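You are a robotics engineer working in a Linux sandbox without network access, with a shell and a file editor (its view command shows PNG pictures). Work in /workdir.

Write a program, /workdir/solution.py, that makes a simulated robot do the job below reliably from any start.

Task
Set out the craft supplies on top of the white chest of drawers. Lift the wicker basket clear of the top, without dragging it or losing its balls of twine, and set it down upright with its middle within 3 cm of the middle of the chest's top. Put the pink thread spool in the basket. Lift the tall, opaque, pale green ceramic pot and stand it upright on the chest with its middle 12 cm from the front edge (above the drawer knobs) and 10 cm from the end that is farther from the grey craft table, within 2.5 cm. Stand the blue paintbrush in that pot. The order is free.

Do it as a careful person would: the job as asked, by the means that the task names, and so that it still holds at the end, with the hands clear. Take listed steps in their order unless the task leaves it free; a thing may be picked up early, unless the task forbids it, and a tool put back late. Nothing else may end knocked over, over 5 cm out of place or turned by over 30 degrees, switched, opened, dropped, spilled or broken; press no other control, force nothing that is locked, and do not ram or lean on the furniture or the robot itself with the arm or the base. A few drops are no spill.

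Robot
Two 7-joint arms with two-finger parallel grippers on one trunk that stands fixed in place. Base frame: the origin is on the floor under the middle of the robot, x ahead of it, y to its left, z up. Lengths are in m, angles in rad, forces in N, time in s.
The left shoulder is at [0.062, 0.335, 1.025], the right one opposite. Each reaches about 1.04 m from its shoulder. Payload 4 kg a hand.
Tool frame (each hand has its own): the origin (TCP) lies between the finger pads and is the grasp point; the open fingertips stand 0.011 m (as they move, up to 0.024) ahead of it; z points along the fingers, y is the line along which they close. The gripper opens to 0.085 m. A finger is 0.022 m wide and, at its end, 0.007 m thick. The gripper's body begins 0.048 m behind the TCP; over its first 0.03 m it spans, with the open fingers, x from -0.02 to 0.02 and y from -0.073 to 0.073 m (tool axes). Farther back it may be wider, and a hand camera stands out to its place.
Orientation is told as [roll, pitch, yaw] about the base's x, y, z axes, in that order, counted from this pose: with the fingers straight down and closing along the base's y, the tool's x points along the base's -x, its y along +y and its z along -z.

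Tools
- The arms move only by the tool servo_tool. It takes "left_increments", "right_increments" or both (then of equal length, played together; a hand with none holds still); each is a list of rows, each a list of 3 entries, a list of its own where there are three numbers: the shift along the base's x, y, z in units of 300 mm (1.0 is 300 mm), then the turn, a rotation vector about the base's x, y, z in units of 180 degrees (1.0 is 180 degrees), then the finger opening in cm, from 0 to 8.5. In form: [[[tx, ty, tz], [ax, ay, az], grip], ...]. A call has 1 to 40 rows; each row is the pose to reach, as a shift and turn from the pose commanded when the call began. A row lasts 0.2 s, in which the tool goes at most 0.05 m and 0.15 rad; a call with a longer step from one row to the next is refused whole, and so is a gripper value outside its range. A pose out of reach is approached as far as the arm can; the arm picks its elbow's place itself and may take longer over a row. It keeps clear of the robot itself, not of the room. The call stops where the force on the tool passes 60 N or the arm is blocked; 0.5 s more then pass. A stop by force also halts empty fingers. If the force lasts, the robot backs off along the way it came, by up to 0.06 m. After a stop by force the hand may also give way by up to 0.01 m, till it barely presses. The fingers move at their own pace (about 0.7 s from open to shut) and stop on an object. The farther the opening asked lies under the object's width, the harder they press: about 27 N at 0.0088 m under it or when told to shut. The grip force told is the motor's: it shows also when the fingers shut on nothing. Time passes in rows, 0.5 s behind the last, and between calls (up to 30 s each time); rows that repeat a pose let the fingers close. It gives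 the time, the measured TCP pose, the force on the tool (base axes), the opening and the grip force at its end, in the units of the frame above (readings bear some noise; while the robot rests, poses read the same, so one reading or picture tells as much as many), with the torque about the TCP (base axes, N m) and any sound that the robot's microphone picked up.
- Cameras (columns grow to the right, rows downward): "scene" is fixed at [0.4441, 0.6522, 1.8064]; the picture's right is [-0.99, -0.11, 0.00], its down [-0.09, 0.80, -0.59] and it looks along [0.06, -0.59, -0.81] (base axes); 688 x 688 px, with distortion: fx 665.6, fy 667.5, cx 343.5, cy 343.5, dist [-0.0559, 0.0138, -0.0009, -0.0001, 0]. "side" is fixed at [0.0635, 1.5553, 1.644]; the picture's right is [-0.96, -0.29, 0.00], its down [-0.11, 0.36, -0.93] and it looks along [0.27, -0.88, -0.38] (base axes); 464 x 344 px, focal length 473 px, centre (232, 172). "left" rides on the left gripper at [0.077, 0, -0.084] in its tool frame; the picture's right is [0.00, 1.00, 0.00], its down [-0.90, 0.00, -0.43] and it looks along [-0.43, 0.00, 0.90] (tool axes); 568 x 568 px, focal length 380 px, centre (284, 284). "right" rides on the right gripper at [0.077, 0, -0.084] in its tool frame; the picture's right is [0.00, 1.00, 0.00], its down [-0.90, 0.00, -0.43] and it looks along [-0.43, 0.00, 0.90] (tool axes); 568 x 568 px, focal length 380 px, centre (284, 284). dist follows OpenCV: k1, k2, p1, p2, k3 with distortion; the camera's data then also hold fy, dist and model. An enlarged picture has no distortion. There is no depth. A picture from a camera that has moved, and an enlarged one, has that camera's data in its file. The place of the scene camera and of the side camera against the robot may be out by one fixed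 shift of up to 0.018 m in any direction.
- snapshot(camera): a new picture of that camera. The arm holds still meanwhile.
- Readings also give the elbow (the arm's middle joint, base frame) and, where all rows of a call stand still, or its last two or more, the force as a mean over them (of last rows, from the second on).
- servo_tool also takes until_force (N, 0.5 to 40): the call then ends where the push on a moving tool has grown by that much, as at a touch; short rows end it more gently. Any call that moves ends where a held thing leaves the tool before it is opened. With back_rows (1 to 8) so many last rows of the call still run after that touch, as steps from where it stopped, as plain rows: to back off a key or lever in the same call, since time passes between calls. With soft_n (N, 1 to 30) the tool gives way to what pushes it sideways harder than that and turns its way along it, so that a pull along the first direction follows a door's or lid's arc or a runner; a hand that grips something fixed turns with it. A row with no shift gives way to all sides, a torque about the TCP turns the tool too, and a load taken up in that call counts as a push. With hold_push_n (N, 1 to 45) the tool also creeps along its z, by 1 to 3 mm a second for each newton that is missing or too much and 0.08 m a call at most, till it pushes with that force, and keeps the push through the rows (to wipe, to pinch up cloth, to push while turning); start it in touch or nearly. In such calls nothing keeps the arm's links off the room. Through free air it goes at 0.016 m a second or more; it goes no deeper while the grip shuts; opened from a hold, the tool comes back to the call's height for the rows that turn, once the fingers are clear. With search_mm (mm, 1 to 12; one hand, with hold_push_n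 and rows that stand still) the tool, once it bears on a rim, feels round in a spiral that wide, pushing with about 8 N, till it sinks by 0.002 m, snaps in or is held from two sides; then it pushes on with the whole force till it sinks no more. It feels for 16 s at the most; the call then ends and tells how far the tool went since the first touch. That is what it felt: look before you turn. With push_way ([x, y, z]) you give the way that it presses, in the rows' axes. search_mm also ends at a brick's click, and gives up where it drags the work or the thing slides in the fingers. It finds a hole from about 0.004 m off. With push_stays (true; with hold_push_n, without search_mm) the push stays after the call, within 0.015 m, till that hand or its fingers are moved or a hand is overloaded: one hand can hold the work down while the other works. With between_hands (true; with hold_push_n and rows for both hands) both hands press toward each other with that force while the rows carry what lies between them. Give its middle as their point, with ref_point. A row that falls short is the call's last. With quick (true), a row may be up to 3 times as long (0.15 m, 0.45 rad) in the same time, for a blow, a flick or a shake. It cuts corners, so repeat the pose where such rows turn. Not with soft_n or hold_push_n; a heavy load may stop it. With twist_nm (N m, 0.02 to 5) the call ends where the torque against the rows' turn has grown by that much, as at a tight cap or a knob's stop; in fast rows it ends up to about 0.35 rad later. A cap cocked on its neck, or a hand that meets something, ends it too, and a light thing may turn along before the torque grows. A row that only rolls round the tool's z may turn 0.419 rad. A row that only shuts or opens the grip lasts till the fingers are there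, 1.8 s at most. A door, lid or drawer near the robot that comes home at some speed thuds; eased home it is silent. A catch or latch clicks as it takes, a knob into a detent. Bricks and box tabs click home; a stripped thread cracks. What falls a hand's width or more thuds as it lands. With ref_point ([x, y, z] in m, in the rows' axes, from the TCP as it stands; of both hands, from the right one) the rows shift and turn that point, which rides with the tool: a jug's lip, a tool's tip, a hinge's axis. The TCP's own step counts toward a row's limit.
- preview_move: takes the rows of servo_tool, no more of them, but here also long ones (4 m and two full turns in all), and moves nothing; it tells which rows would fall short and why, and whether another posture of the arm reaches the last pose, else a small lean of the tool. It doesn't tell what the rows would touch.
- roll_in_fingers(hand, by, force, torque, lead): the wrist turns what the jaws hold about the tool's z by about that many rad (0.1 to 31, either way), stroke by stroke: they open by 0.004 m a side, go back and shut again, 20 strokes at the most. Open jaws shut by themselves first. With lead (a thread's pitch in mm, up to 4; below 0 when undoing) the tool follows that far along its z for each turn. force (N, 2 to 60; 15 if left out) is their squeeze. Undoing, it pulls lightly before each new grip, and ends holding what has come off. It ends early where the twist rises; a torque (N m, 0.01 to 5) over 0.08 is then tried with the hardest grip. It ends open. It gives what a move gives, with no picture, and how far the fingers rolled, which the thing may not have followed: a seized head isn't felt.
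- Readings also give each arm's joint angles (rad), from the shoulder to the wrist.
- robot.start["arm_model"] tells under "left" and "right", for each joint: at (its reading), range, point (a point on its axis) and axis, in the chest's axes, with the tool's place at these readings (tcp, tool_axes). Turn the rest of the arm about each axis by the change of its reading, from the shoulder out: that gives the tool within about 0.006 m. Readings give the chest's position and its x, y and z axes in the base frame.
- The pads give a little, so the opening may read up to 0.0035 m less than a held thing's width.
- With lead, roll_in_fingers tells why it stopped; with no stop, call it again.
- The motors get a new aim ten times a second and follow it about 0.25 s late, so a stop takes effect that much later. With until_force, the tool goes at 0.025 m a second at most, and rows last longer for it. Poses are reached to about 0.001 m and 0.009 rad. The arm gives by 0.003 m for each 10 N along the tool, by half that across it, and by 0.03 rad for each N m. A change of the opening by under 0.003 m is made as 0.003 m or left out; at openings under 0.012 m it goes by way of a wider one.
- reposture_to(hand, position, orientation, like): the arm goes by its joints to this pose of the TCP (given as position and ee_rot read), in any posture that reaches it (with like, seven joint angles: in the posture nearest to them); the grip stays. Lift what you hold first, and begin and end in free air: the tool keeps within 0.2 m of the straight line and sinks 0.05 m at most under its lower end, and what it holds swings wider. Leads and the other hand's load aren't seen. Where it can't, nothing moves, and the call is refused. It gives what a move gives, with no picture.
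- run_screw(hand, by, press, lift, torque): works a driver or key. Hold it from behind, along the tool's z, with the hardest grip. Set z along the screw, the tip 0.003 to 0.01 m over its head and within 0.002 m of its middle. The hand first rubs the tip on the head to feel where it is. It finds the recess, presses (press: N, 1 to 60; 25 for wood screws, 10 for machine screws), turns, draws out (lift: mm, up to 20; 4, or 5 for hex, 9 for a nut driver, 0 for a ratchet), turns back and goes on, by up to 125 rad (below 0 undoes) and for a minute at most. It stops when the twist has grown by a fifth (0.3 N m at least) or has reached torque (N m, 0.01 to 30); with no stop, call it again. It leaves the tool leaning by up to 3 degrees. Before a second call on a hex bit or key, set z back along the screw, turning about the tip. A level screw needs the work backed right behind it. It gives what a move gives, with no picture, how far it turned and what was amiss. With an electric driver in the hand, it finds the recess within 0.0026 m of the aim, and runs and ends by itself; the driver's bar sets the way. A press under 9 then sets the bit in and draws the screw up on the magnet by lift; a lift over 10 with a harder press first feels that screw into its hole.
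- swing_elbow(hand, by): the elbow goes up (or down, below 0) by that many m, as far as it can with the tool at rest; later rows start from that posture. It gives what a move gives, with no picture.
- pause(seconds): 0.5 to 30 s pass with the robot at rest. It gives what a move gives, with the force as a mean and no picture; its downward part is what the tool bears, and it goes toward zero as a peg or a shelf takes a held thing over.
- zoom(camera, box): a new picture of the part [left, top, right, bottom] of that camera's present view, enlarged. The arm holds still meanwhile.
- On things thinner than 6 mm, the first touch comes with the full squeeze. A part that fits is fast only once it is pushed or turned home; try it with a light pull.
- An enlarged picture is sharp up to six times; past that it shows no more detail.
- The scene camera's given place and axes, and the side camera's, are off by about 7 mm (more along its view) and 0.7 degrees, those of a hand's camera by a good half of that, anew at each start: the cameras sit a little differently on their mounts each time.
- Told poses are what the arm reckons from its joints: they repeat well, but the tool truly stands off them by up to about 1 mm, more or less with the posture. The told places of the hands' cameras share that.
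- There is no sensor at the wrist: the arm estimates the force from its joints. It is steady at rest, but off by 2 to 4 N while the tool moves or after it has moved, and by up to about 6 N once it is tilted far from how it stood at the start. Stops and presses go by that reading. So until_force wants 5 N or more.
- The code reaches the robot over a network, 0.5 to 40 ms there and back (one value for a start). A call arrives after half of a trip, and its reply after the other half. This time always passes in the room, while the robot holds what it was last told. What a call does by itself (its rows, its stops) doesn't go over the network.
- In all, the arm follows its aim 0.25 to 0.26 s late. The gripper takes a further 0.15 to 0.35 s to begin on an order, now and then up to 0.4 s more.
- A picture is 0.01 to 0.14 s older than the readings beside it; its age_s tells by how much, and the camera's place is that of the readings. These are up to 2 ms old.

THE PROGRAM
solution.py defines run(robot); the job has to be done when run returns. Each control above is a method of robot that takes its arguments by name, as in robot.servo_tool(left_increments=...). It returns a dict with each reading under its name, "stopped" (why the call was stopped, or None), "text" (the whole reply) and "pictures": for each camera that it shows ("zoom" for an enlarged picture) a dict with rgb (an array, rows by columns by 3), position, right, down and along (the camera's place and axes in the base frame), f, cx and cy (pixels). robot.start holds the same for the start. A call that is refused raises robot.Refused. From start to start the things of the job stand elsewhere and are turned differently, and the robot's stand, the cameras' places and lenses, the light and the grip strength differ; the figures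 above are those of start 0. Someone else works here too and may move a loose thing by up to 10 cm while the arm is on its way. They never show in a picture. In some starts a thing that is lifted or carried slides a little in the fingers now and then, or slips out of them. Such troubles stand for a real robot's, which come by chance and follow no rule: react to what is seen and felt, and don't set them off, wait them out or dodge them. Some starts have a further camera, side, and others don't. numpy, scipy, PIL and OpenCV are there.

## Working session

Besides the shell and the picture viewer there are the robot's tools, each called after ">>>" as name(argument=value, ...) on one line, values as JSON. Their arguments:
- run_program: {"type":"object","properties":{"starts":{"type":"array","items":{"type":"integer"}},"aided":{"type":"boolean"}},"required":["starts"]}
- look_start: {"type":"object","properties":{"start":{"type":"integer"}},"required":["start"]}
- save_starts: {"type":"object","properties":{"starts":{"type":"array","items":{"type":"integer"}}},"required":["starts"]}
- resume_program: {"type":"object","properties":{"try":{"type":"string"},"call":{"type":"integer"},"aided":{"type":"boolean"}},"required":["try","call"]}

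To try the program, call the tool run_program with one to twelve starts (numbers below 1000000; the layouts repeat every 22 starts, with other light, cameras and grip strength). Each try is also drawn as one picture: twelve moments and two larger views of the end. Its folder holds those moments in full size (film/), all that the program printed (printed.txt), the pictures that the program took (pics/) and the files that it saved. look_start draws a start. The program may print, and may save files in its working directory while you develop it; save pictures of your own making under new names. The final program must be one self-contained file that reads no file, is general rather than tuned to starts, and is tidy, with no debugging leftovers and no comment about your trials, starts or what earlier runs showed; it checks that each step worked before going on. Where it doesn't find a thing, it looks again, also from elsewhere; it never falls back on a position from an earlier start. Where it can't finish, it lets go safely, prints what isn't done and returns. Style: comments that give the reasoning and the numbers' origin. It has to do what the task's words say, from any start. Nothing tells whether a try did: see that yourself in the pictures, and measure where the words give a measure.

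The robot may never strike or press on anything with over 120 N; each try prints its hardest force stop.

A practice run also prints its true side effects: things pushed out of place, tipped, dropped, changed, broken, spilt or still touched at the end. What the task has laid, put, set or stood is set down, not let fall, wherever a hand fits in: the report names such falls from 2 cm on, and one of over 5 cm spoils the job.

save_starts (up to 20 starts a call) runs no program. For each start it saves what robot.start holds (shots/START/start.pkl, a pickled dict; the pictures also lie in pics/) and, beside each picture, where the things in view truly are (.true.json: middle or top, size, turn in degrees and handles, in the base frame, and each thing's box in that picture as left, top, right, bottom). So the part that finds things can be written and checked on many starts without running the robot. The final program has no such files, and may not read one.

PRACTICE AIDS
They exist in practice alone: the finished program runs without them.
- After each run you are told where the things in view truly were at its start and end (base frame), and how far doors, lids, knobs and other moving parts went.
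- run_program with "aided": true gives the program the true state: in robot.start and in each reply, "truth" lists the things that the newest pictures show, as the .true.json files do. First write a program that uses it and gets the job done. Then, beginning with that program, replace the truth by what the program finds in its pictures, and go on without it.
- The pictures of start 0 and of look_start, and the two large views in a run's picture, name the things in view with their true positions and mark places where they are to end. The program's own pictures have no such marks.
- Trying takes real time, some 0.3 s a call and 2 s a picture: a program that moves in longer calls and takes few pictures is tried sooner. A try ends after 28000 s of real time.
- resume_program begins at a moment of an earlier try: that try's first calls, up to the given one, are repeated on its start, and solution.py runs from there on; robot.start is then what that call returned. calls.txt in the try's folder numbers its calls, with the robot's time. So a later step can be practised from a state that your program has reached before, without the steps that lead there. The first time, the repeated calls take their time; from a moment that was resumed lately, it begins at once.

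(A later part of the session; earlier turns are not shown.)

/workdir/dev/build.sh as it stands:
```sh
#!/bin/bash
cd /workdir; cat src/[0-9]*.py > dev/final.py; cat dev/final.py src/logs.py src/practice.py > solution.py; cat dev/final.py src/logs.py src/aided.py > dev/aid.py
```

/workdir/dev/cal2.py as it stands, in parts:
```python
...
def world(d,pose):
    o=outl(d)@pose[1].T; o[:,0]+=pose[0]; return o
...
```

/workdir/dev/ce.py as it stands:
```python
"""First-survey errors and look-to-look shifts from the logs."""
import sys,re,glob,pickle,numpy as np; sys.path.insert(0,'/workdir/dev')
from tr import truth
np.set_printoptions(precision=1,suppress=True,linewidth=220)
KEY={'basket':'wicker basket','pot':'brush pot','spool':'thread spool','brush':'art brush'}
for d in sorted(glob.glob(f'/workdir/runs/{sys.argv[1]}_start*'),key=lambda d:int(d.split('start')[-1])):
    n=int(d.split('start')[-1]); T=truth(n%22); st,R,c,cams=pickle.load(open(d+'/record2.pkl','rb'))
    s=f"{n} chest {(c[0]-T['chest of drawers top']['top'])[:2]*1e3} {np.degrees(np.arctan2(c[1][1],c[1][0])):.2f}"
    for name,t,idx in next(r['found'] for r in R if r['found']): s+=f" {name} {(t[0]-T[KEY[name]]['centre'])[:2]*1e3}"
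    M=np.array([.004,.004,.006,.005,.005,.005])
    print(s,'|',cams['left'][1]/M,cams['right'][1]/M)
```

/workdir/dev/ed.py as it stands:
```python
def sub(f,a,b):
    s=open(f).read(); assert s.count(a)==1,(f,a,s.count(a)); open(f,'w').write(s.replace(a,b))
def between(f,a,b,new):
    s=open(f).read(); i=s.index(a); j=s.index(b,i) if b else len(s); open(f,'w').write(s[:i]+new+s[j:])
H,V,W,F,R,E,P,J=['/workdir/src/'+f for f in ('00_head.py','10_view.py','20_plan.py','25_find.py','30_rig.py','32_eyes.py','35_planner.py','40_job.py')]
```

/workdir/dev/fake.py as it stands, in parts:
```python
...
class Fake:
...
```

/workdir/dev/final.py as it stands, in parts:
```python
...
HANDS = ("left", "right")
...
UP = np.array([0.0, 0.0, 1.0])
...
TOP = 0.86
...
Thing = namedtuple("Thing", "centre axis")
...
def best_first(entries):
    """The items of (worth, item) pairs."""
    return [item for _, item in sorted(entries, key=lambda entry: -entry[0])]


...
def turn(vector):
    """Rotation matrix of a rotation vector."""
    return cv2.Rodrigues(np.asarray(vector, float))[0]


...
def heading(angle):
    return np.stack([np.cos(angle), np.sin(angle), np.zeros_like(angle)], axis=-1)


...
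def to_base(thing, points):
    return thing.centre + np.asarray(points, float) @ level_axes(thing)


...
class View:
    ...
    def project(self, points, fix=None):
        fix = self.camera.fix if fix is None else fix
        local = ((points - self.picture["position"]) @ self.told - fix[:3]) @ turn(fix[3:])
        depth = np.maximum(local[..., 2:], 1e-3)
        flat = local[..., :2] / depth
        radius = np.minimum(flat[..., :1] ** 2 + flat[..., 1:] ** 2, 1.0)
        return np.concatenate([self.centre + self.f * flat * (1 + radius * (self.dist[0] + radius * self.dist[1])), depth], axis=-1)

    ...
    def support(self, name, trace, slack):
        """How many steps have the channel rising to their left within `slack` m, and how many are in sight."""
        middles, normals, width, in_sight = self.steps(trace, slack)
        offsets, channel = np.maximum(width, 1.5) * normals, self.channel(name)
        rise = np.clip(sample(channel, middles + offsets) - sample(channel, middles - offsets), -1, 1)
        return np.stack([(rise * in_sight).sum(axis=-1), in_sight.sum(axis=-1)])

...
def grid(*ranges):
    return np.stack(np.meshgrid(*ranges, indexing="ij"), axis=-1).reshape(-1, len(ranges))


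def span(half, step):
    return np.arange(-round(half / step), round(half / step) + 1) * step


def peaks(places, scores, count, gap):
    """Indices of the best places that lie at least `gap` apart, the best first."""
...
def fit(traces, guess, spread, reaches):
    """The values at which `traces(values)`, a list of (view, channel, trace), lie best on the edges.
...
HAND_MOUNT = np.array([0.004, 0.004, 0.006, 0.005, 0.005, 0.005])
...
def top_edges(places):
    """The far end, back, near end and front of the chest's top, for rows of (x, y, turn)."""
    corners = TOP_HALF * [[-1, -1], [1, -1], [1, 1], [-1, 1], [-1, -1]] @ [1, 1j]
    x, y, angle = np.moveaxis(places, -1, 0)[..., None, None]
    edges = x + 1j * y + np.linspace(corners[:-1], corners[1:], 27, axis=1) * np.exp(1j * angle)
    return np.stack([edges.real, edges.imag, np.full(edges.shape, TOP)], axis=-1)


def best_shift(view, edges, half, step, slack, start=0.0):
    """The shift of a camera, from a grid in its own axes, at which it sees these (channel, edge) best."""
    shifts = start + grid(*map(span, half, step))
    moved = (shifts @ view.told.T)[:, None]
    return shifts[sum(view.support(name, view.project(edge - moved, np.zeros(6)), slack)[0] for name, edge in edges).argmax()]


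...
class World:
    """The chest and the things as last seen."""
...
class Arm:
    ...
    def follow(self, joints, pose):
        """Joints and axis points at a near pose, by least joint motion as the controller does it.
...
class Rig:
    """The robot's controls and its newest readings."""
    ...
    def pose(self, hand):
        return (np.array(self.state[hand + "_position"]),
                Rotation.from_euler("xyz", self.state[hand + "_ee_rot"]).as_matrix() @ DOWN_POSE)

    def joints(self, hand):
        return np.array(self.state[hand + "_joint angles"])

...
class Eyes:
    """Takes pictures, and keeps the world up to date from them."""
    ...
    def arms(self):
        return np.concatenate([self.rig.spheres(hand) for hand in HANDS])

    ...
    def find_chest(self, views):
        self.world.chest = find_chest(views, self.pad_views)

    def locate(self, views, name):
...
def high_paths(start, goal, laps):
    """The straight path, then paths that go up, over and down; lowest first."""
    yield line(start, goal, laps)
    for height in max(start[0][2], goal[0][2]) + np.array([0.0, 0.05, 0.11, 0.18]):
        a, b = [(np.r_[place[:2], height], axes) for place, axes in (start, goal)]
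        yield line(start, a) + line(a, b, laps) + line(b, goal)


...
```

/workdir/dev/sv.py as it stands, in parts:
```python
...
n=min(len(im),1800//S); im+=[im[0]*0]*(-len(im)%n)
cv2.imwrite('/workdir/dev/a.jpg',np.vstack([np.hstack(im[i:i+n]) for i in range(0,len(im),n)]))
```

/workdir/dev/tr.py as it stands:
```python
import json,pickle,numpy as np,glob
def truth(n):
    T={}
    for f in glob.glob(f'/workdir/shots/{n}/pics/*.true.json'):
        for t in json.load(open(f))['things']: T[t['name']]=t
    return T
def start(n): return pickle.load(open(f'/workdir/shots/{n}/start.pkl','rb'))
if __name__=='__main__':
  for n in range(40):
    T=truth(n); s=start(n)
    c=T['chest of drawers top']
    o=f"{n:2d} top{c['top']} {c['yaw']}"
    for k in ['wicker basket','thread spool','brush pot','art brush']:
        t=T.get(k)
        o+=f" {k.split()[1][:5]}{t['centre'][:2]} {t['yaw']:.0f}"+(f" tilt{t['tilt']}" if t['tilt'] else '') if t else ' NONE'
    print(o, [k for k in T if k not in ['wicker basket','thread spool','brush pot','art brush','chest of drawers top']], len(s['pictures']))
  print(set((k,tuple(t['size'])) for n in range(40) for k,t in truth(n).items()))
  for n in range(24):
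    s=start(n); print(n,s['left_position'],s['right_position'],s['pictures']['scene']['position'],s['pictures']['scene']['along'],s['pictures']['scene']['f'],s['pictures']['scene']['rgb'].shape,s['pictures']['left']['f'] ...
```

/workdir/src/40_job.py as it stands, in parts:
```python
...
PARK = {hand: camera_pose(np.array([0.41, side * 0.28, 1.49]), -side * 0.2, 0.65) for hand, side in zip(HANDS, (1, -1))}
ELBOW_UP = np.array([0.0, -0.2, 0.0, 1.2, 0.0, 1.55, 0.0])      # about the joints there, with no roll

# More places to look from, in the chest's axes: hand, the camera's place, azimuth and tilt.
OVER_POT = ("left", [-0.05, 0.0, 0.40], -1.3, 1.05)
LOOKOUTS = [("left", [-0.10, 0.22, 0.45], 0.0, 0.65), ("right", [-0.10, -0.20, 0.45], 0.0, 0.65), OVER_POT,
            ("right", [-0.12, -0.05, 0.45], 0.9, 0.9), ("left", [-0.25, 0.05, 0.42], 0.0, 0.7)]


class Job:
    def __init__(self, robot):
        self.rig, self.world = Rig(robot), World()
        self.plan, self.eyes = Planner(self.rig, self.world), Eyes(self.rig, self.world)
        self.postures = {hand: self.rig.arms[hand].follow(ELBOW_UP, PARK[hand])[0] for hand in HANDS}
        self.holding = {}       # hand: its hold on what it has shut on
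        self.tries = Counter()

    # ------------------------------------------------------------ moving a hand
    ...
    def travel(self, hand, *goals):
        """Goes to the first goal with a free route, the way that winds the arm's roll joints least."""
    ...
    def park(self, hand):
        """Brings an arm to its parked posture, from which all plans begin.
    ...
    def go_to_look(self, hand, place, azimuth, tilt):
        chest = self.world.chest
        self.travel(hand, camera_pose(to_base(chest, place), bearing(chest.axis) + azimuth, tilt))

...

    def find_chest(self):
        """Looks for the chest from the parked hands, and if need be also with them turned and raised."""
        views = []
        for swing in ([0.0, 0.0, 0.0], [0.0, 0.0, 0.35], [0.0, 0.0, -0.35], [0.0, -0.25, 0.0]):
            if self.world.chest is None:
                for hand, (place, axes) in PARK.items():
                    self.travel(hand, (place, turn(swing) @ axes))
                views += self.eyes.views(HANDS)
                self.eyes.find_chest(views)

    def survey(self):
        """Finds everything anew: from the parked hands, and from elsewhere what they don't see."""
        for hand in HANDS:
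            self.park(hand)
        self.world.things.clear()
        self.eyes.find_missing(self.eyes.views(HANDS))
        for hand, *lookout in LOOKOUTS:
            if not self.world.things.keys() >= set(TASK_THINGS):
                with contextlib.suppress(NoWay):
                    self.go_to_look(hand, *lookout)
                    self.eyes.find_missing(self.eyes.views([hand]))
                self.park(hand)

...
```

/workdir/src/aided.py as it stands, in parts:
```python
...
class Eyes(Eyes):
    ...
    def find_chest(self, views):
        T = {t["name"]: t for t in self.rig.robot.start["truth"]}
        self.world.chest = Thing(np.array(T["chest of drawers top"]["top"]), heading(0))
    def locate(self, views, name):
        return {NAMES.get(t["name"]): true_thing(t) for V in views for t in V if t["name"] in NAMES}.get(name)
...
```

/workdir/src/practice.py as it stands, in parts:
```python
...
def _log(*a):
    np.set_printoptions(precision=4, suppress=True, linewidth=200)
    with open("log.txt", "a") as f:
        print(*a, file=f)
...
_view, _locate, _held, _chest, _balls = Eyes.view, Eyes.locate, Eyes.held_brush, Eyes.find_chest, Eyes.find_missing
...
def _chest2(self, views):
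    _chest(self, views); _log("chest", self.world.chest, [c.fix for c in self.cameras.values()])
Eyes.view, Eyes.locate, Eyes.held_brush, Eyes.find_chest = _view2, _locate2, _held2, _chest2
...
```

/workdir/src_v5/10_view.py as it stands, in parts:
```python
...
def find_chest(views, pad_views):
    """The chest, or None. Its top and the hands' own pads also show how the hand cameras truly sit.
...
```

```bash
cd /workdir; cat > dev/cs.py <<'E'
"""Calibration samples: start pictures and the first parked views of recorded runs."""
import sys,os,glob,json,pickle,cv2,numpy as np; sys.path.insert(0,'/workdir/dev')
os.environ['OMP_NUM_THREADS']='1'; os.environ['OPENBLAS_NUM_THREADS']='1'
from final import *
from tr import truth
np.set_printoptions(precision=1,suppress=True,linewidth=220)
KEY={'basket':'wicker basket','pot':'brush pot','spool':'thread spool','brush':'art brush'}
def pic(f):
    p=json.load(open(f[:-3]+'json')); p['rgb']=cv2.imread(f)[...,::-1].copy(); return p
def runs():
    seen={}
    for d in sorted(glob.glob('/workdir/runs/0*_start*')):
        k=int(d.split('/')[-1][:3])
        if k>=15 and os.path.exists(d+'/record2.pkl'): seen[int(d.split('start')[-1])]=d
    return [seen[k] for k in sorted(seen)]
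class Rb: pass
def true_things(n):
    T=truth(n%22); o={}
    for name,k in KEY.items():
        c,yaw=np.array(T[k]['centre']),np.radians(T[k]['yaw'])
        o[name]=Thing(np.r_[c[:2],TOP],heading(yaw+np.pi/2)) if name=='basket' else Thing(c,heading(yaw) if name=='brush' else UP)
    return Thing(np.array(T['chest of drawers top']['top']),heading(0.)),o
def load(d,twist=None):
    st,R,c,cams=pickle.load(open(d+'/record2.pkl','rb'))
    F=[f for f in sorted(glob.glob(d+'/pics/*.png')) if not os.path.basename(f).startswith('000')]
    def tw(p,h):
        if twist is not None:
            A=np.stack([p[k] for k in('right','down','along')],1); t=twist[h]
            p['position']=p['position']+A@t[:3]; A=A@turn(t[3:]); p['right'],p['down'],p['along']=A.T
        return p
    rb=Rb(); rb.start=dict(st,pictures={h:tw(pic(f'{d}/pics/000_{h}.png'),h) for h in HANDS})
    rig=Rig(rb); w=World(); eyes=Eyes(rig,w)
    def view(i):
        h=R[i]['hand']; rig.state=R[i]['state']; rb.snapshot=lambda camera:{'pictures':{h:tw(pic(F[i]),h) if h in HANDS else pic(F[i])}}
        return eyes.view(h)
    return eyes,view,R
E
cat > dev/prof.py <<'E'
from cs import *
rows=[]
for d in runs():
    n=int(d.split('start')[-1]); eyes,view,R=load(d); chest,T=true_things(n)
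    cams=pickle.load(open(d+'/record2.pkl','rb'))[3]
    strips=[]
    for i in (0,1):
        v=view(i); v.camera.fix=cams[R[i]['hand']][1]
        ys=np.linspace(.4,-.1,200) if i==0 else np.linspace(.1,-.4,200)
        P=to_base(chest,np.stack(np.broadcast_arrays(np.linspace(-.195,-.275,40)[:,None],ys[None],0.),-1))
        uv=v.project(P)[...,:2].astype(np.float32)
        strips.append(cv2.remap(v.picture['rgb'],uv,None,cv2.INTER_LINEAR)[...,::-1])
    s=np.hstack(strips).copy(); s[15,:6]=(0,0,255); s[15,197:203]=(0,0,255); cv2.putText(s,str(n),(8,11),0,.4,(0,0,255),1); rows.append(np.pad(s,((0,3),(0,6),(0,0))))
rows+=[rows[0]*0]*(-len(rows)%3)
im=np.vstack([np.hstack(rows[i:i+3]) for i in range(0,len(rows),3)])
cv2.imwrite('/workdir/dev/a.jpg',cv2.resize(im,None,fx=1.5,fy=1.5))
E
cd dev; python3 prof.py; python3 ce.py "02[01]"; python3 ce.py "018"
```

```text
33 chest [-0.2 -2. ] 0.04 basket [-1.  -1.9] pot [ 1.4 -1.3] brush [ 1.5 -3.3] spool [ 0.7 -2. ] | [-0.7 -0.8 -0.5  0.4 -0.1 -1.2] [-0.  -1.1  0.   0.8  0.5 -0. ]
45 chest [0.7 0.2] 0.11 basket [ 0.  -0.1] pot [ 1.5 -0.9] spool [1.4 0.2] brush [ 1.9 -1.4] | [-0.3 -0.4  1.   0.9 -0.2 -0.6] [-0.9  0.4  0.1  0.1  0.1 -0.4]
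56 chest [-0.5 -2.1] 0.10 basket [-1.4 -1.1] pot [-1.  -0.1] spool [-0.1 -1. ] brush [ 0.3 -2.5] | [ 0.5 -0.6 -0.7 -0.2  0.2  0.4] [ 1.4  0.2 -0.3  0.6 -0.6 -0.3]
61 chest [ 1.5 -0. ] -0.07 basket [ 1.6 -0.2] pot [4.2 0.7] spool [2.  0.6] brush [2.6 2.1] | [ 0.4 -0.2  0.1 -0.4 -2.8  0.9] [ 0.7 -0.3  0.8  2.1  1.9 -0.7]
64 chest [ 1.5 -1.1] -0.02 basket [ 0.6 -1.6] pot [ 3.5 -0.9] spool [ 1.9 -1. ] brush [ 1.3 -3. ] | [ 0.   1.7  1.4 -0.6 -0.9 -1.4] [1.  1.1 0.6 0.4 0.9 0.8]
67 chest [ 1.2 -1. ] -0.01 basket [ 1.7 -1.3] pot [ 3.6 -1.2] spool [ 1.5 -0.3] brush [ 1.4 -2.3] | [-0.8 -1.2 -0.1 -0.1 -0.3  0.4] [-0.4 -0.   0.3  1.7  1.1  1.1]
68 chest [ 1.7 -1.9] 0.02 basket [ 2.5 -3.4] pot [ 2.5 -1.7] spool [ 2.5 -1.1] brush [ 1.5 -2.2] | [ 0.7  1.2  0.   2.2 -0.8  0.3] [-0.3 -0.3  0.6 -0.2  1.5 -0.7]
69 chest [0.7 1.1] 0.01 basket [1.  0.2] pot [2.3 0.7] spool [1.6 1.6] brush [ 3.5 -0.3] | [ 0.5  0.4 -0.7  1.7  1.4 -0.5] [-0.4 -0.4 -0.1  0.9  0.2 -1.3]
70 chest [ 0.3 -3.4] -0.06 basket [-0.2 -2.7] pot [ 0.6 -2.1] spool [ 0.9 -2.8] brush [ 0.4 -3.5] | [-0.5 -0.7 -0.5 -0.9  0.5  0.7] [ 0.7  0.7 -0.4  1.2  0.2 -0.6]
71 chest [1.6 1.2] -0.11 basket [2.4 0.7] pot [3.9 0.9] spool [2.7 3. ] brush [3.1 4. ] | [ 0.4 -0.6  0.2 -0.4  0.3 -0.5] [ 0.2  0.4  0.4  0.9  2.1 -0.2]
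72 chest [0.8 0.3] 0.02 basket [ 1.5 -0.4] pot [2.7 0.2] spool [1.7 0.3] brush [ 2.6 -3.1] | [ 0.2  0.7 -0.3 -0.8 -0.6  0.7] [ 0.1  0.   0.3  0.   0.2 -1.2]
56 chest [-0.  -0.9] 0.04 basket [-0.4 -0.4] pot [-0.4  0.2] spool [0.5 0.3] brush [ 0.7 -1.4] | [ 0.6 -0.6 -0.7 -0.  -0.2  0.7] [ 1.5  0.2 -0.3  0.7 -1.  -0.1]
57 chest [ 0.8 -0.2] -0.03 basket [0.8 0.1] pot [3.  0.8] spool [1.7 0.5] brush [ 4.3 -0.7] | [ 1.  -0.3  0.2  0.5  1.5  0.7] [ 0.3  0.4  0.   0.9 -0.5 -1.9]
58 chest [-0.5 -1.1] -0.06 basket [-0.2 -0.4] pot [1.2 0.2] spool [ 0.7 -0. ] brush [ 0.6 -0.1] | [ 0.1 -0.  -1.  -1.4  0.5  0. ] [-0.6 -0.1 -0.4  1.3 -0.8  0.7]
59 chest [-0.1 -2.5] 0.12 basket [-1.8 -1.9] pot [-0.5 -1.8] spool [ 0.6 -2.3] brush [ 1.1 -4. ] | [-0.  -0.4  2.2  0.8  2.2  2.1] [ 0.   0.6  1.5 -0.6 -0.3 -0.4]
60 chest [-0.4 -0.9] -0.04 basket [-0.1 -0.9] pot [ 2.4 -0.2] spool [ 0.8 -0.6] brush [ 2.9 -1.9] | [-0.2 -0.1  1.2  0.7  0.1  1.2] [-1.3  0.4  0.1 -0.2  1.1 -0.7]
61 chest [2.  0.7] -0.11 basket [2.8 0. ] pot [4.7 1.2] spool [2.7 1.2] brush [3.5 3.3] | [ 0.4 -0.2  0.1 -0.3 -3.1  1.1] [ 0.8 -0.3  0.8  2.3  1.7 -0.5]
62 chest [ 1.6 -0.2] -0.00 basket [ 2.  -0.1] pot [3.8 0.8] spool [2.6 1. ] brush [3.9 0.2] | [ 1.6  0.  -0.4  1.  -1.4 -0.8] [-0.2 -0.7  0.5  0.3 -0.1  0.8]
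63 chest [ 0.7 -0.5] 0.11 basket [ 1. -2.] pot [ 3.1 -1.2] spool [ 1.6 -1.5] brush [ 3.3 -1.9] | [-0.5 -0.7  0.1 -0.4  0.2  1.1] [ 0.2  0.6  1.   1.4  2.  -0.4]
64 chest [ 1.7 -0.9] -0.04 basket [ 1.1 -1.5] pot [ 3.1 -0.8] spool [ 2.1 -0.7] brush [ 1.4 -3.1] | [ 0.1  1.7  1.4 -0.6 -0.9 -1.4] [1.1 1.2 0.6 0.4 0.9 0.9]
65 chest [ 0.8 -1.9] -0.06 basket [ 0.2 -2.2] pot [ 1.2 -1.1] spool [ 1.1 -1.6] brush [ 1.1 -2. ] | [ 0.9 -0.1 -0.4  0.2  0.5  0.5] [ 0.9  0.  -0.5  0.8 -0.6 -0.1]
66 chest [1.5 0. ] -0.14 basket [ 2.2 -0.7] pot [4.  0.4] spool [2.5 1.1] brush [1.6 0.4] | [ 0.3  0.1  0.1  2.3  1.  -0.4] [ 0.7  0.5  0.3  0.9 -1.2  1.5]
67 chest [ 0.8 -0.7] 0.00 basket [ 1.3 -1.3] pot [ 2.6 -1.7] spool [ 1.3 -0.1] brush [ 1.4 -1.6] | [-0.8 -1.2 -0.1 -0.1 -0.1  0.3] [-0.4 -0.   0.3  1.7  1.   1.1]Traceback (most recent call last):
  File "/workdir/dev/ce.py", line 7, in <module>
    n=int(d.split('start')[-1]); T=truth(n%22); st,R,c,cams=pickle.load(open(d+'/record2.pkl','rb'))
                                                                        ~~~~^^^^^^^^^^^^^^^^^^^^^^^
FileNotFoundError: [Errno 2] No such file or directory: '/workdir/runs/021_start73/record2.pkl'
```

View /workdir/dev/a.jpg

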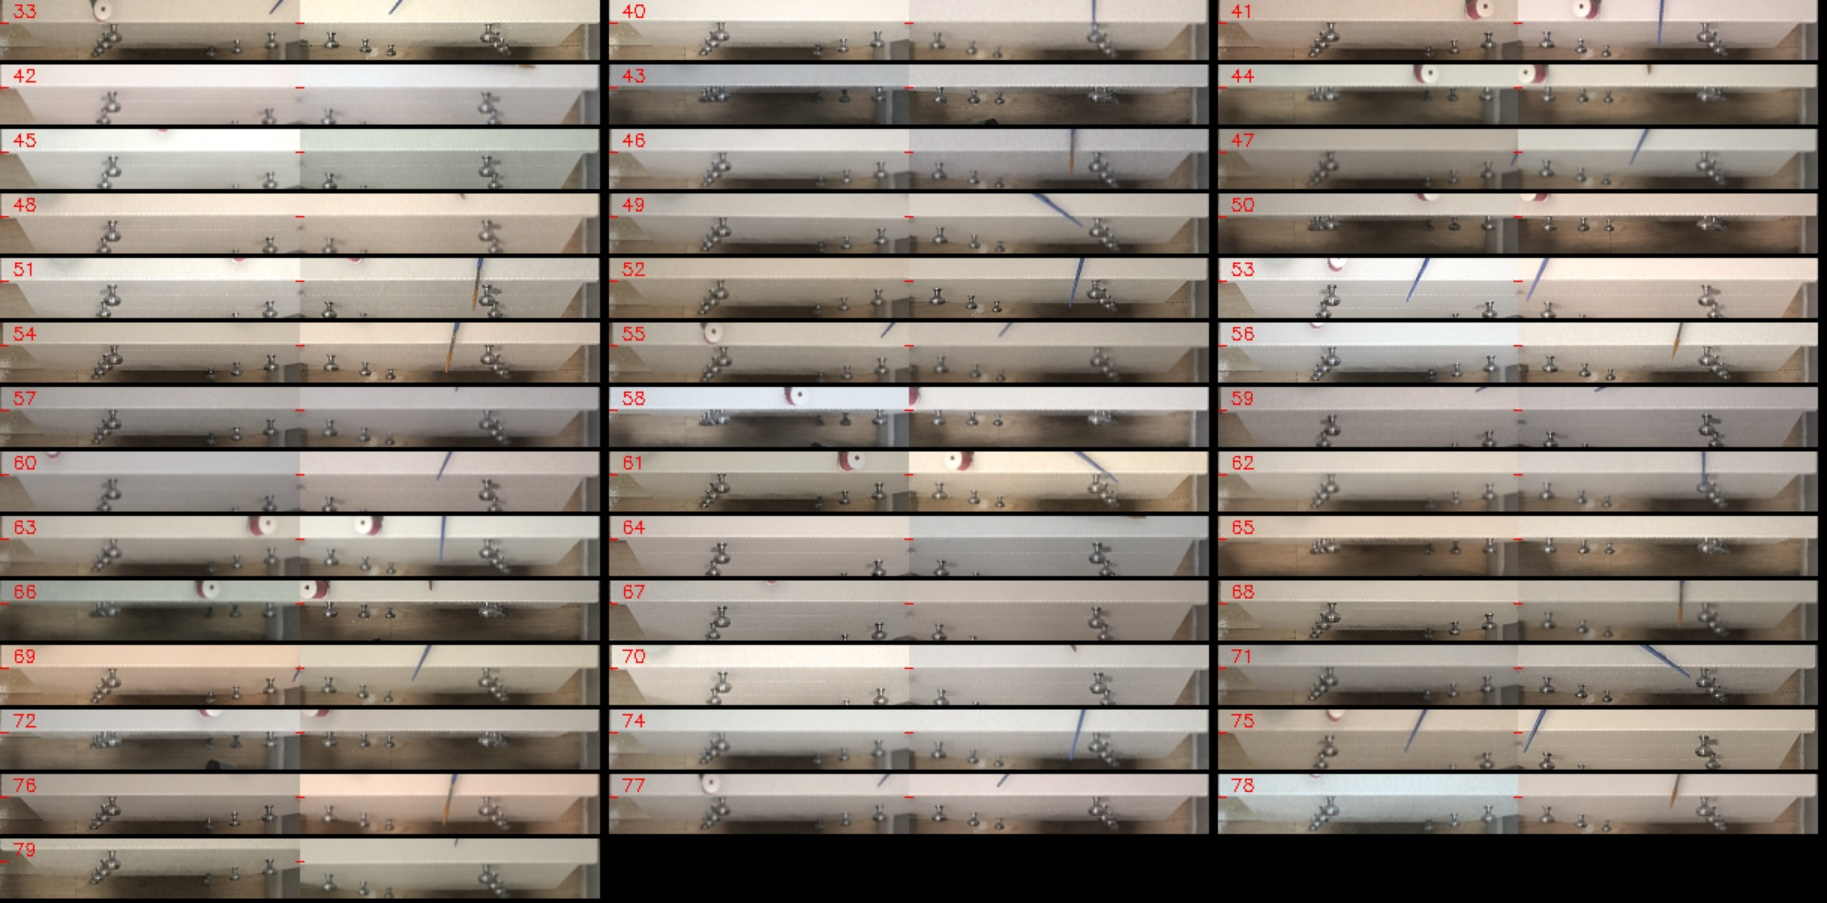

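```bash
cd /workdir/dev; cat > op.py <<'E'
from cs import *
from tr import start
np.set_printoptions(precision=2,suppress=True,linewidth=200)
ns=sorted(int(d.split('/')[-1]) for d in glob.glob('/workdir/shots/*'))
S=[start(n) for n in ns]
for h in HANDS:
    P=np.array([s[h+'_position'] for s in S]); Q=np.array([s[h+'_joint angles'] for s in S]); print(h,P.min(0),P.max(0),Q.min(0),Q.max(0))
rb=Rb(); rb.start=start(73); rig=Rig(rb); A=rig.arms['left']; print(A.range.T)
print('goal',A.follow(ELBOW_UP,PARK['left'])[0])
for laps in (0,1,-1):
  for k,path in enumerate(high_paths(rig.pose('left'),PARK['left'],laps)):
    q=rig.joints('left'); big=0
    for i,p in enumerate(path):
        r=A.follow(q,p)
        if r is None: break
        big=max(big,np.abs(r[0]-q).max()); q=r[0]
    print(laps,k,i+1,len(path),r is None,round(big,2),q)
E
python3 op.py
```

```text
left [0.29 0.15 1.18] [0.4  0.29 1.25] [-0.81 -0.58 -1.44  1.24 -0.    1.71  2.23] [2.33 0.29 1.35 1.48 0.55 1.94 2.98]
right [ 0.35 -0.14  1.18] [ 0.37 -0.06  1.22] [ 0.54  0.08 -0.14  1.03 -0.01  1.72  2.4 ] [0.71 0.26 0.02 1.34 0.04 1.87 2.57]
[[-3.05 -2.2  -3.05  0.03 -3.05 -2.04 -3.05]
 [ 3.05  2.2   3.05  2.53  3.05  2.04  3.05]]
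goal [ 0.06 -0.23 -0.    1.16 -0.09  1.57  0.11]
0 0 32 33 True 0.08 [-1.53 -0.4  -0.62  1.15 -0.81  1.87  0.86]
0 1 3 41 True 0.11 [-0.68  0.3  -1.39  1.12  0.32  1.95  2.56]
0 2 3 44 True 0.11 [-0.68  0.3  -1.39  1.12  0.32  1.94  2.56]
0 3 3 48 True 0.11 [-0.68  0.3  -1.39  1.12  0.32  1.95  2.56]
0 4 3 52 True 0.12 [-0.67  0.3  -1.39  1.11  0.32  1.96  2.56]
1 0 58 90 True 0.09 [-1.62 -0.43 -0.82  1.21 -0.7   1.89 -2.23]
1 1 3 98 True 0.11 [-0.68  0.3  -1.39  1.12  0.32  1.95  2.56]
1 2 3 101 True 0.11 [-0.68  0.3  -1.39  1.12  0.32  1.94  2.56]
1 3 3 105 True 0.11 [-0.68  0.3  -1.39  1.12  0.32  1.95  2.56]
1 4 3 109 True 0.12 [-0.67  0.3  -1.39  1.11  0.32  1.96  2.56]
-1 0 6 37 True 0.09 [-0.96  0.32 -1.68  1.31  0.37  1.77  2.97]
-1 1 3 45 True 0.11 [-0.68  0.3  -1.39  1.12  0.32  1.95  2.56]
-1 2 3 48 True 0.11 [-0.68  0.3  -1.39  1.12  0.32  1.94  2.56]
-1 3 3 52 True 0.11 [-0.68  0.3  -1.39  1.12  0.32  1.95  2.56]
-1 4 3 56 True 0.12 [-0.67  0.3  -1.39  1.11  0.32  1.96  2.56]
```

```bash
cd /workdir; python3 - <<'E'
import sys; sys.path.insert(0,'dev')
from ed import *
between(J,'# More places to look from','class Job:','''# More places to look from, in the chest's axes: hand, the camera's place, azimuth and tilt.
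OVER_TOP = [("left", [-0.165, 0.25, 0.55], 0.0, 0.5), ("right", [-0.165, -0.25, 0.55], 0.0, 0.5)]
OVER_POT = ("left", [-0.05, 0.0, 0.40], -1.3, 1.05)
LOOKOUTS = [*OVER_TOP, OVER_POT, ("right", [-0.12, -0.05, 0.45], 0.9, 0.9), ("left", [-0.25, 0.05, 0.42], 0.0, 0.7)]


''')
between(J,'    def find_chest(self):','    def survey(self):','''    def find_chest(self):
        """Looks for the chest from the parked hands, if need be also with them turned and raised.

        From there its foot shows just beside the top's front edge and may be taken for that, so
        the top is then measured from above, where it hides the foot.
        """
        views = []
        for hand in HANDS:
            self.park(hand)
        for swing in ([0.0, 0.0, 0.0], [0.0, 0.0, 0.35], [0.0, 0.0, -0.35], [0.0, -0.25, 0.0]):
            for hand, (place, axes) in PARK.items():
                self.travel(hand, (place, turn(swing) @ axes))
            views += self.eyes.views(HANDS)
            if self.eyes.find_chest(views):
                for lookout in OVER_TOP:
                    self.go_to_look(*lookout)
                self.eyes.find_chest(self.eyes.views(HANDS))
                return

''')
sub(E,'''        self.world.chest = find_chest(views, self.pad_views)
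''','''        """Tells whether these views show the chest; if not, what is known stays."""
        found = find_chest(views, self.pad_views)
        if found:
            self.world.chest, (self.cameras["left"].fix, self.cameras["right"].fix) = found
        return bool(found)
''')
E
sed -n '/^def find_chest/,$p' src/10_view.py | head -5
```

```text
def find_chest(views, pad_views):
    """The chest, or None. Its top and the hands' own pads also show how the hand cameras truly sit.

    It is sought wherever the arms could work on it: 0.55 to 0.9 m ahead and 0.15 m to either side.
    Its foot makes a stronger edge than its top does, so several places are fitted and compared.
```

>>> save_starts(starts=[200,201,202,203,204,205,206,207,208,209,210,211,212,213,214,215,216,217,218,219])

```text
shots/200: start.pkl, pics/000_scene.true.json, pics/000_right.true.json, pics/000_left.true.json, pics/000_side.true.json
shots/201: start.pkl, pics/000_scene.true.json, pics/000_right.true.json, pics/000_left.true.json, pics/000_side.true.json
shots/202: start.pkl, pics/000_scene.true.json, pics/000_right.true.json, pics/000_left.true.json, pics/000_side.true.json
shots/203: start.pkl, pics/000_scene.true.json, pics/000_right.true.json, pics/000_left.true.json, pics/000_side.true.json
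shots/204: start.pkl, pics/000_scene.true.json, pics/000_right.true.json, pics/000_left.true.json, pics/000_side.true.json
shots/205: start.pkl, pics/000_scene.true.json, pics/000_right.true.json, pics/000_left.true.json, pics/000_side.true.json
shots/206: start.pkl, pics/000_scene.true.json, pics/000_right.true.json, pics/000_left.true.json, pics/000_side.true.json
shots/207: start.pkl, pics/000_scene.true.json, pics/000_right.true.json, pics/000_left.true.json, pics/000_side.true.json
shots/208: start.pkl, pics/000_scene.true.json, pics/000_right.true.json, pics/000_left.true.json, pics/000_side.true.json
shots/209: start.pkl, pics/000_scene.true.json, pics/000_right.true.json, pics/000_left.true.json, pics/000_side.true.json
shots/210: start.pkl, pics/000_scene.true.json, pics/000_right.true.json, pics/000_left.true.json, pics/000_side.true.json
shots/211: start.pkl, pics/000_scene.true.json, pics/000_right.true.json, pics/000_left.true.json, pics/000_side.true.json
shots/212: start.pkl, pics/000_scene.true.json, pics/000_right.true.json, pics/000_left.true.json, pics/000_side.true.json
shots/213: start.pkl, pics/000_scene.true.json, pics/000_right.true.json, pics/000_left.true.json, pics/000_side.true.json
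shots/214: start.pkl, pics/000_scene.true.json, pics/000_right.true.json, pics/000_left.true.json, pics/000_side.true.json
shots/215: start.pkl, pics/000_scene.true.json, pics/000_right.true.json, pics/000_left.true.json, pics/000_side.true.json
shots/216: start.pkl, pics/000_scene.true.json, pics/000_right.true.json, pics/000_left.true.json, pics/000_side.true.json
shots/217: start.pkl, pics/000_scene.true.json, pics/000_right.true.json, pics/000_left.true.json, pics/000_side.true.json
shots/218: start.pkl, pics/000_scene.true.json, pics/000_right.true.json, pics/000_left.true.json, pics/000_side.true.json
shots/219: start.pkl, pics/000_scene.true.json, pics/000_right.true.json, pics/000_left.true.json, pics/000_side.true.json
```

```bash
cd /workdir; python3 - <<'E'
import sys; sys.path.insert(0,'dev')
from ed import *
between(V,'def find_chest(views, pad_views):',None,'''def pad_fix(view, pads):
    """A hand camera's shift off its told place, from where it sees the pads of its own hand."""
    edges = [("light", edge) for edge in pads]
    rough = best_shift(view, edges, [0.016] * 3, [0.0012] * 3, 0.0008)
    return np.r_[best_shift(view, edges, [0.0012] * 3, [0.0003] * 3, 0.0, rough), 0, 0, 0]


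def find_chest(views, pad_views):
    """The chest and the two hand cameras' fixes, fitted together to the top and the pads; or None.

    It is sought wherever the arms could work on it: 0.55 to 0.9 m ahead and 0.15 m to either side.
    Its foot may make a stronger edge than its top does, so several places are fitted and compared.
    """
    rough = {view.camera: pad_fix(view, pads) for view, pads in pad_views}
    places = grid(0.725 + span(0.175, 0.01), span(0.15, 0.01), span(0.15, 0.025))
    scores = sum(view.support("white", view.project(top_edges(places)[..., ::2, :], rough[view.camera]), 0.009)[0].sum(axis=1)
                 for view in views)

    def traces(values, place):
        fixes = dict(zip(rough, values[3:].reshape(2, 6)))
        edges = [(view, top_edges(place + values[:3])) for view in views] + pad_views
        return [(view, "light", view.project(edge, fixes[view.camera])) for view, edge in edges]

    fits = []
    for place in places[peaks(places[:, :2], scores, 4, 0.018)]:
        values = fit(lambda trial: traces(trial, place), np.concatenate([np.zeros(3), *rough.values()]),
                     np.r_[0.05, 0.05, 0.05, HAND_MOUNT, HAND_MOUNT], [(0, 7), (0, 5), (0, 3), (0, 2)])
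        sides = np.max([view.support("white", trace, 0.003)[0] / (trace.shape[1] - 1)
                        for view, _, trace in traces(values, place)[:len(views)]], axis=0)
        # The task measures from the far end and from the front, so those two have to show clearly.
        if min(sides[0], sides[3]) > 0.5:
            x, y, angle = place + values[:3]
            fits.append((sides.sum(), (Thing(np.array([x, y, TOP]), heading(angle)), values[3:].reshape(2, 6))))
    return best_first(fits)[0] if fits else None
''')
sub('src/aided.py','heading(0))\n    def locate','heading(0)); return True\n    def locate')
sub('src/practice.py','''    _chest(self, views); _log("chest", self.world.chest, [c.fix for c in self.cameras.values()])''','''    r = _chest(self, views); _log("chest", r, self.world.chest, [c.fix for c in self.cameras.values()][:2]); return r''')
E
bash dev/build.sh; cat > dev/op.py <<'E'
from fake import *
import glob,io,contextlib
np.set_printoptions(precision=2,suppress=True,linewidth=200)
ns=sorted(int(d.split('/')[-1]) for d in glob.glob('/workdir/shots/*'))
for n in ns:
    f=Fake(n); calls=[]; Job.log=lambda s,*a:None
    for m in ('reposture_to','servo_tool'):
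        def w(m=m,old=getattr(f,m),**k):
            try: r=old(**k); calls.append(m[0]+(k.get('hand') or ('left' if 'left_increments' in k else 'right'))[0]); return r
            except f.Refused: calls.append('X'); raise
        setattr(f,m,w)
    job=Job(f); q=job.rig.joints('left')
    try: job.find_chest(); job.survey()
    except Setback as e: calls.append(str(e))
    print(n,q,' '.join(calls))
E
python3 dev/op.py | awk '{k=$0; sub(/.*\] /,"",k); if(c[k]++<2) print} END{for(k in c) print c[k],k}'
```

```text
0 [ 0.4   0.04 -0.15  1.38  0.01  1.72  2.59] rl rr sl sr sl sr rl rr
1 [ 0.39  0.02 -0.13  1.41  0.    1.71  2.62] rl rr sl sr sl sr rl rr
   FAKE: reposture gap -0.025 dev 0.060 low -0.000 [-0.42  0.09  0.54  1.34 -0.04  1.72 -2.18]
1    FAKE: reposture gap -0.025 dev 0.060 low -0.000 [-0.42  0.09  0.54  1.34 -0.04  1.72 -2.18]
62 rl rr sl sr sl sr rl rr
```

```bash
cd /workdir; python3 dev/op.py | grep -A1 FAKE; python3 - <<'E'
import sys,glob; sys.path.insert(0,'/workdir/dev')
from tr import *
for n in range(200,220):
    s=start(n); print(n,n%22,s['left_position'],s['left_ee_rot'],s['left_joint angles'],s['right_position'],s['right_joint angles'][::2], truth(n)['chest of drawers top']['top'] if 'chest of drawers top' in truth(n) else None)
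E
```

```text
   FAKE: reposture gap -0.025 dev 0.060 low -0.000 [-0.42  0.09  0.54  1.34 -0.04  1.72 -2.18]
208 [-0.42  0.09  0.54  1.34 -0.04  1.72 -2.18] rl rr sl sr sl sr rl rr
200 2 [0.3196, 0.1985, 1.2519] [0.0, 0.0, 0.0] [0.534, -0.005, 0.07, 1.197, 0.0, 1.948, 2.677] [0.3652, -0.09, 1.1811] [0.654, -0.01, 0.002, 2.477] [0.71, 0.0, 0.86]
201 3 [0.3113, 0.2107, 1.2473] [0.0, 0.0, -0.002] [0.759, -0.047, 0.297, 1.253, 0.014, 1.934, 2.686] [0.3608, -0.1067, 1.1811] [0.614, -0.028, 0.003, 2.501] [0.71, 0.0, 0.86]
202 4 [0.3023, 0.2244, 1.2136] [0.0, 0.0, 0.0] [0.579, -0.101, 0.148, 1.414, 0.016, 1.827, 2.712] [0.3663, -0.0837, 1.1808] [0.641, -0.044, 0.009, 2.461] [0.76, 0.0, 0.86]
203 5 [0.396, 0.2345, 1.1813] [0.0, -0.002, 0.002] [2.288, -0.41, 1.452, 1.36, 0.421, 1.81, 2.4] [0.3654, -0.0899, 1.1808] [0.654, -0.01, 0.002, 2.477] [0.71, 0.0, 0.86]
204 6 [0.3919, 0.2392, 1.1811] [0.0, 0.0, -0.002] [0.084, 0.086, -0.202, 1.339, 0.017, 1.719, 2.861] [0.3623, -0.1018, 1.2034] [0.579, -0.086, 0.016, 2.482] [0.66, 0.0, 0.86]
205 7 [0.3296, 0.1809, 1.1818] [-0.002, -0.002, 0.002] [0.429, -0.007, -0.07, 1.431, -0.002, 1.714, 2.641] [0.3564, -0.1213, 1.1811] [0.579, -0.035, 0.005, 2.525] [0.76, 0.0, 0.86]
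206 8 [0.3791, 0.2603, 1.1813] [0.002, -0.002, -0.002] [0.075, 0.042, -0.147, 1.384, 0.007, 1.716, 2.923] [0.3476, -0.143, 1.181] [0.527, -0.051, 0.003, 2.566] [0.71, 0.0, 0.86]
207 9 [0.3172, 0.202, 1.2236] [0.0, 0.0, 0.002] [0.754, -0.044, 0.278, 1.33, 0.012, 1.854, 2.667] [0.3592, -0.1121, 1.1808] [0.607, -0.023, 0.003, 2.513] [0.76, 0.0, 0.86]
208 10 [0.2785, 0.603, 1.1809] [0.0, 0.002, 0.0] [-0.424, 0.089, 0.543, 1.344, -0.045, 1.723, -2.183] [0.3695, -0.07, 1.1809] [0.653, -0.061, 0.016, 2.433] [0.71, 0.0, 0.86]
209 11 [0.3103, 0.2126, 1.224] [0.0, 0.0, 0.0] [0.819, -0.073, 0.344, 1.353, 0.024, 1.857, 2.672] [0.3621, -0.0993, 1.1807] [0.63, -0.023, 0.003, 2.492] [0.71, 0.0, 0.86]
210 12 [0.3053, 0.2197, 1.2395] [-0.002, -0.002, 0.0] [1.607, -0.178, 0.934, 1.321, 0.152, 1.922, 2.512] [0.3644, -0.0897, 1.181] [0.635, -0.04, 0.009, 2.47] [0.71, 0.0, 0.86]
211 13 [0.3836, 0.2548, 1.1807] [0.0, -0.002, 0.0] [2.19, -0.466, 1.299, 1.405, 0.468, 1.841, 2.353] [0.349, -0.1402, 1.1808] [0.543, -0.04, 0.003, 2.56] [0.71, 0.0, 0.86]
212 14 [0.3937, 0.2374, 1.1812] [0.0, 0.0, 0.0] [2.255, -0.379, 1.475, 1.367, 0.386, 1.794, 2.443] [0.3714, -0.0611, 1.1812] [0.684, -0.037, 0.009, 2.424] [0.66, 0.0, 0.86]
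213 15 [0.333, 0.1752, 1.1809] [0.0, 0.0, 0.0] [0.41, 0.009, -0.101, 1.419, 0.002, 1.714, 2.628] [0.3623, -0.1011, 1.2012] [0.555, -0.119, 0.021, 2.477] [0.76, 0.0, 0.86]
214 16 [0.3243, 0.1917, 1.2501] [0.0, 0.0, 0.0] [0.517, 0.012, 0.038, 1.189, 0.0, 1.943, 2.663] [0.3595, -0.1092, 1.1806] [0.621, -0.014, 0.003, 2.51] [0.76, 0.0, 0.86]
215 17 [0.3081, 0.2159, 1.2293] [0.0, 0.0, 0.0] [1.59, -0.168, 0.93, 1.353, 0.141, 1.885, 2.52] [0.3634, -0.0967, 1.1808] [0.628, -0.031, 0.007, 2.484] [0.71, 0.0, 0.86]
216 18 [0.3424, 0.1557, 1.1809] [0.0, 0.0, 0.0] [0.532, 0.049, -0.017, 1.377, 0.0, 1.716, 2.592] [0.3527, -0.131, 1.1808] [0.588, -0.005, 0.002, 2.546] [0.71, 0.0, 0.86]
217 19 [0.3091, 0.214, 1.245] [0.0, 0.0, 0.0] [0.791, -0.059, 0.326, 1.271, 0.021, 1.927, 2.684] [0.3591, -0.1125, 1.1806] [0.552, -0.093, 0.014, 2.503] [0.71, 0.0, 0.86]
218 20 [0.3488, 0.1406, 1.1809] [0.0, 0.0, 0.0] [0.586, 0.082, 0.012, 1.342, -0.002, 1.719, 2.567] [0.3425, -0.1566, 1.2226] [0.513, -0.038, 0.003, 2.59] [0.76, 0.0, 0.86]
219 21 [0.3022, 0.2244, 1.2372] [0.0, 0.0, 0.0] [1.421, -0.159, 0.806, 1.339, 0.12, 1.911, 2.562] [0.358, -0.1152, 1.2169] [0.585, -0.045, 0.007, 2.513] [0.66, 0.0, 0.86]
```

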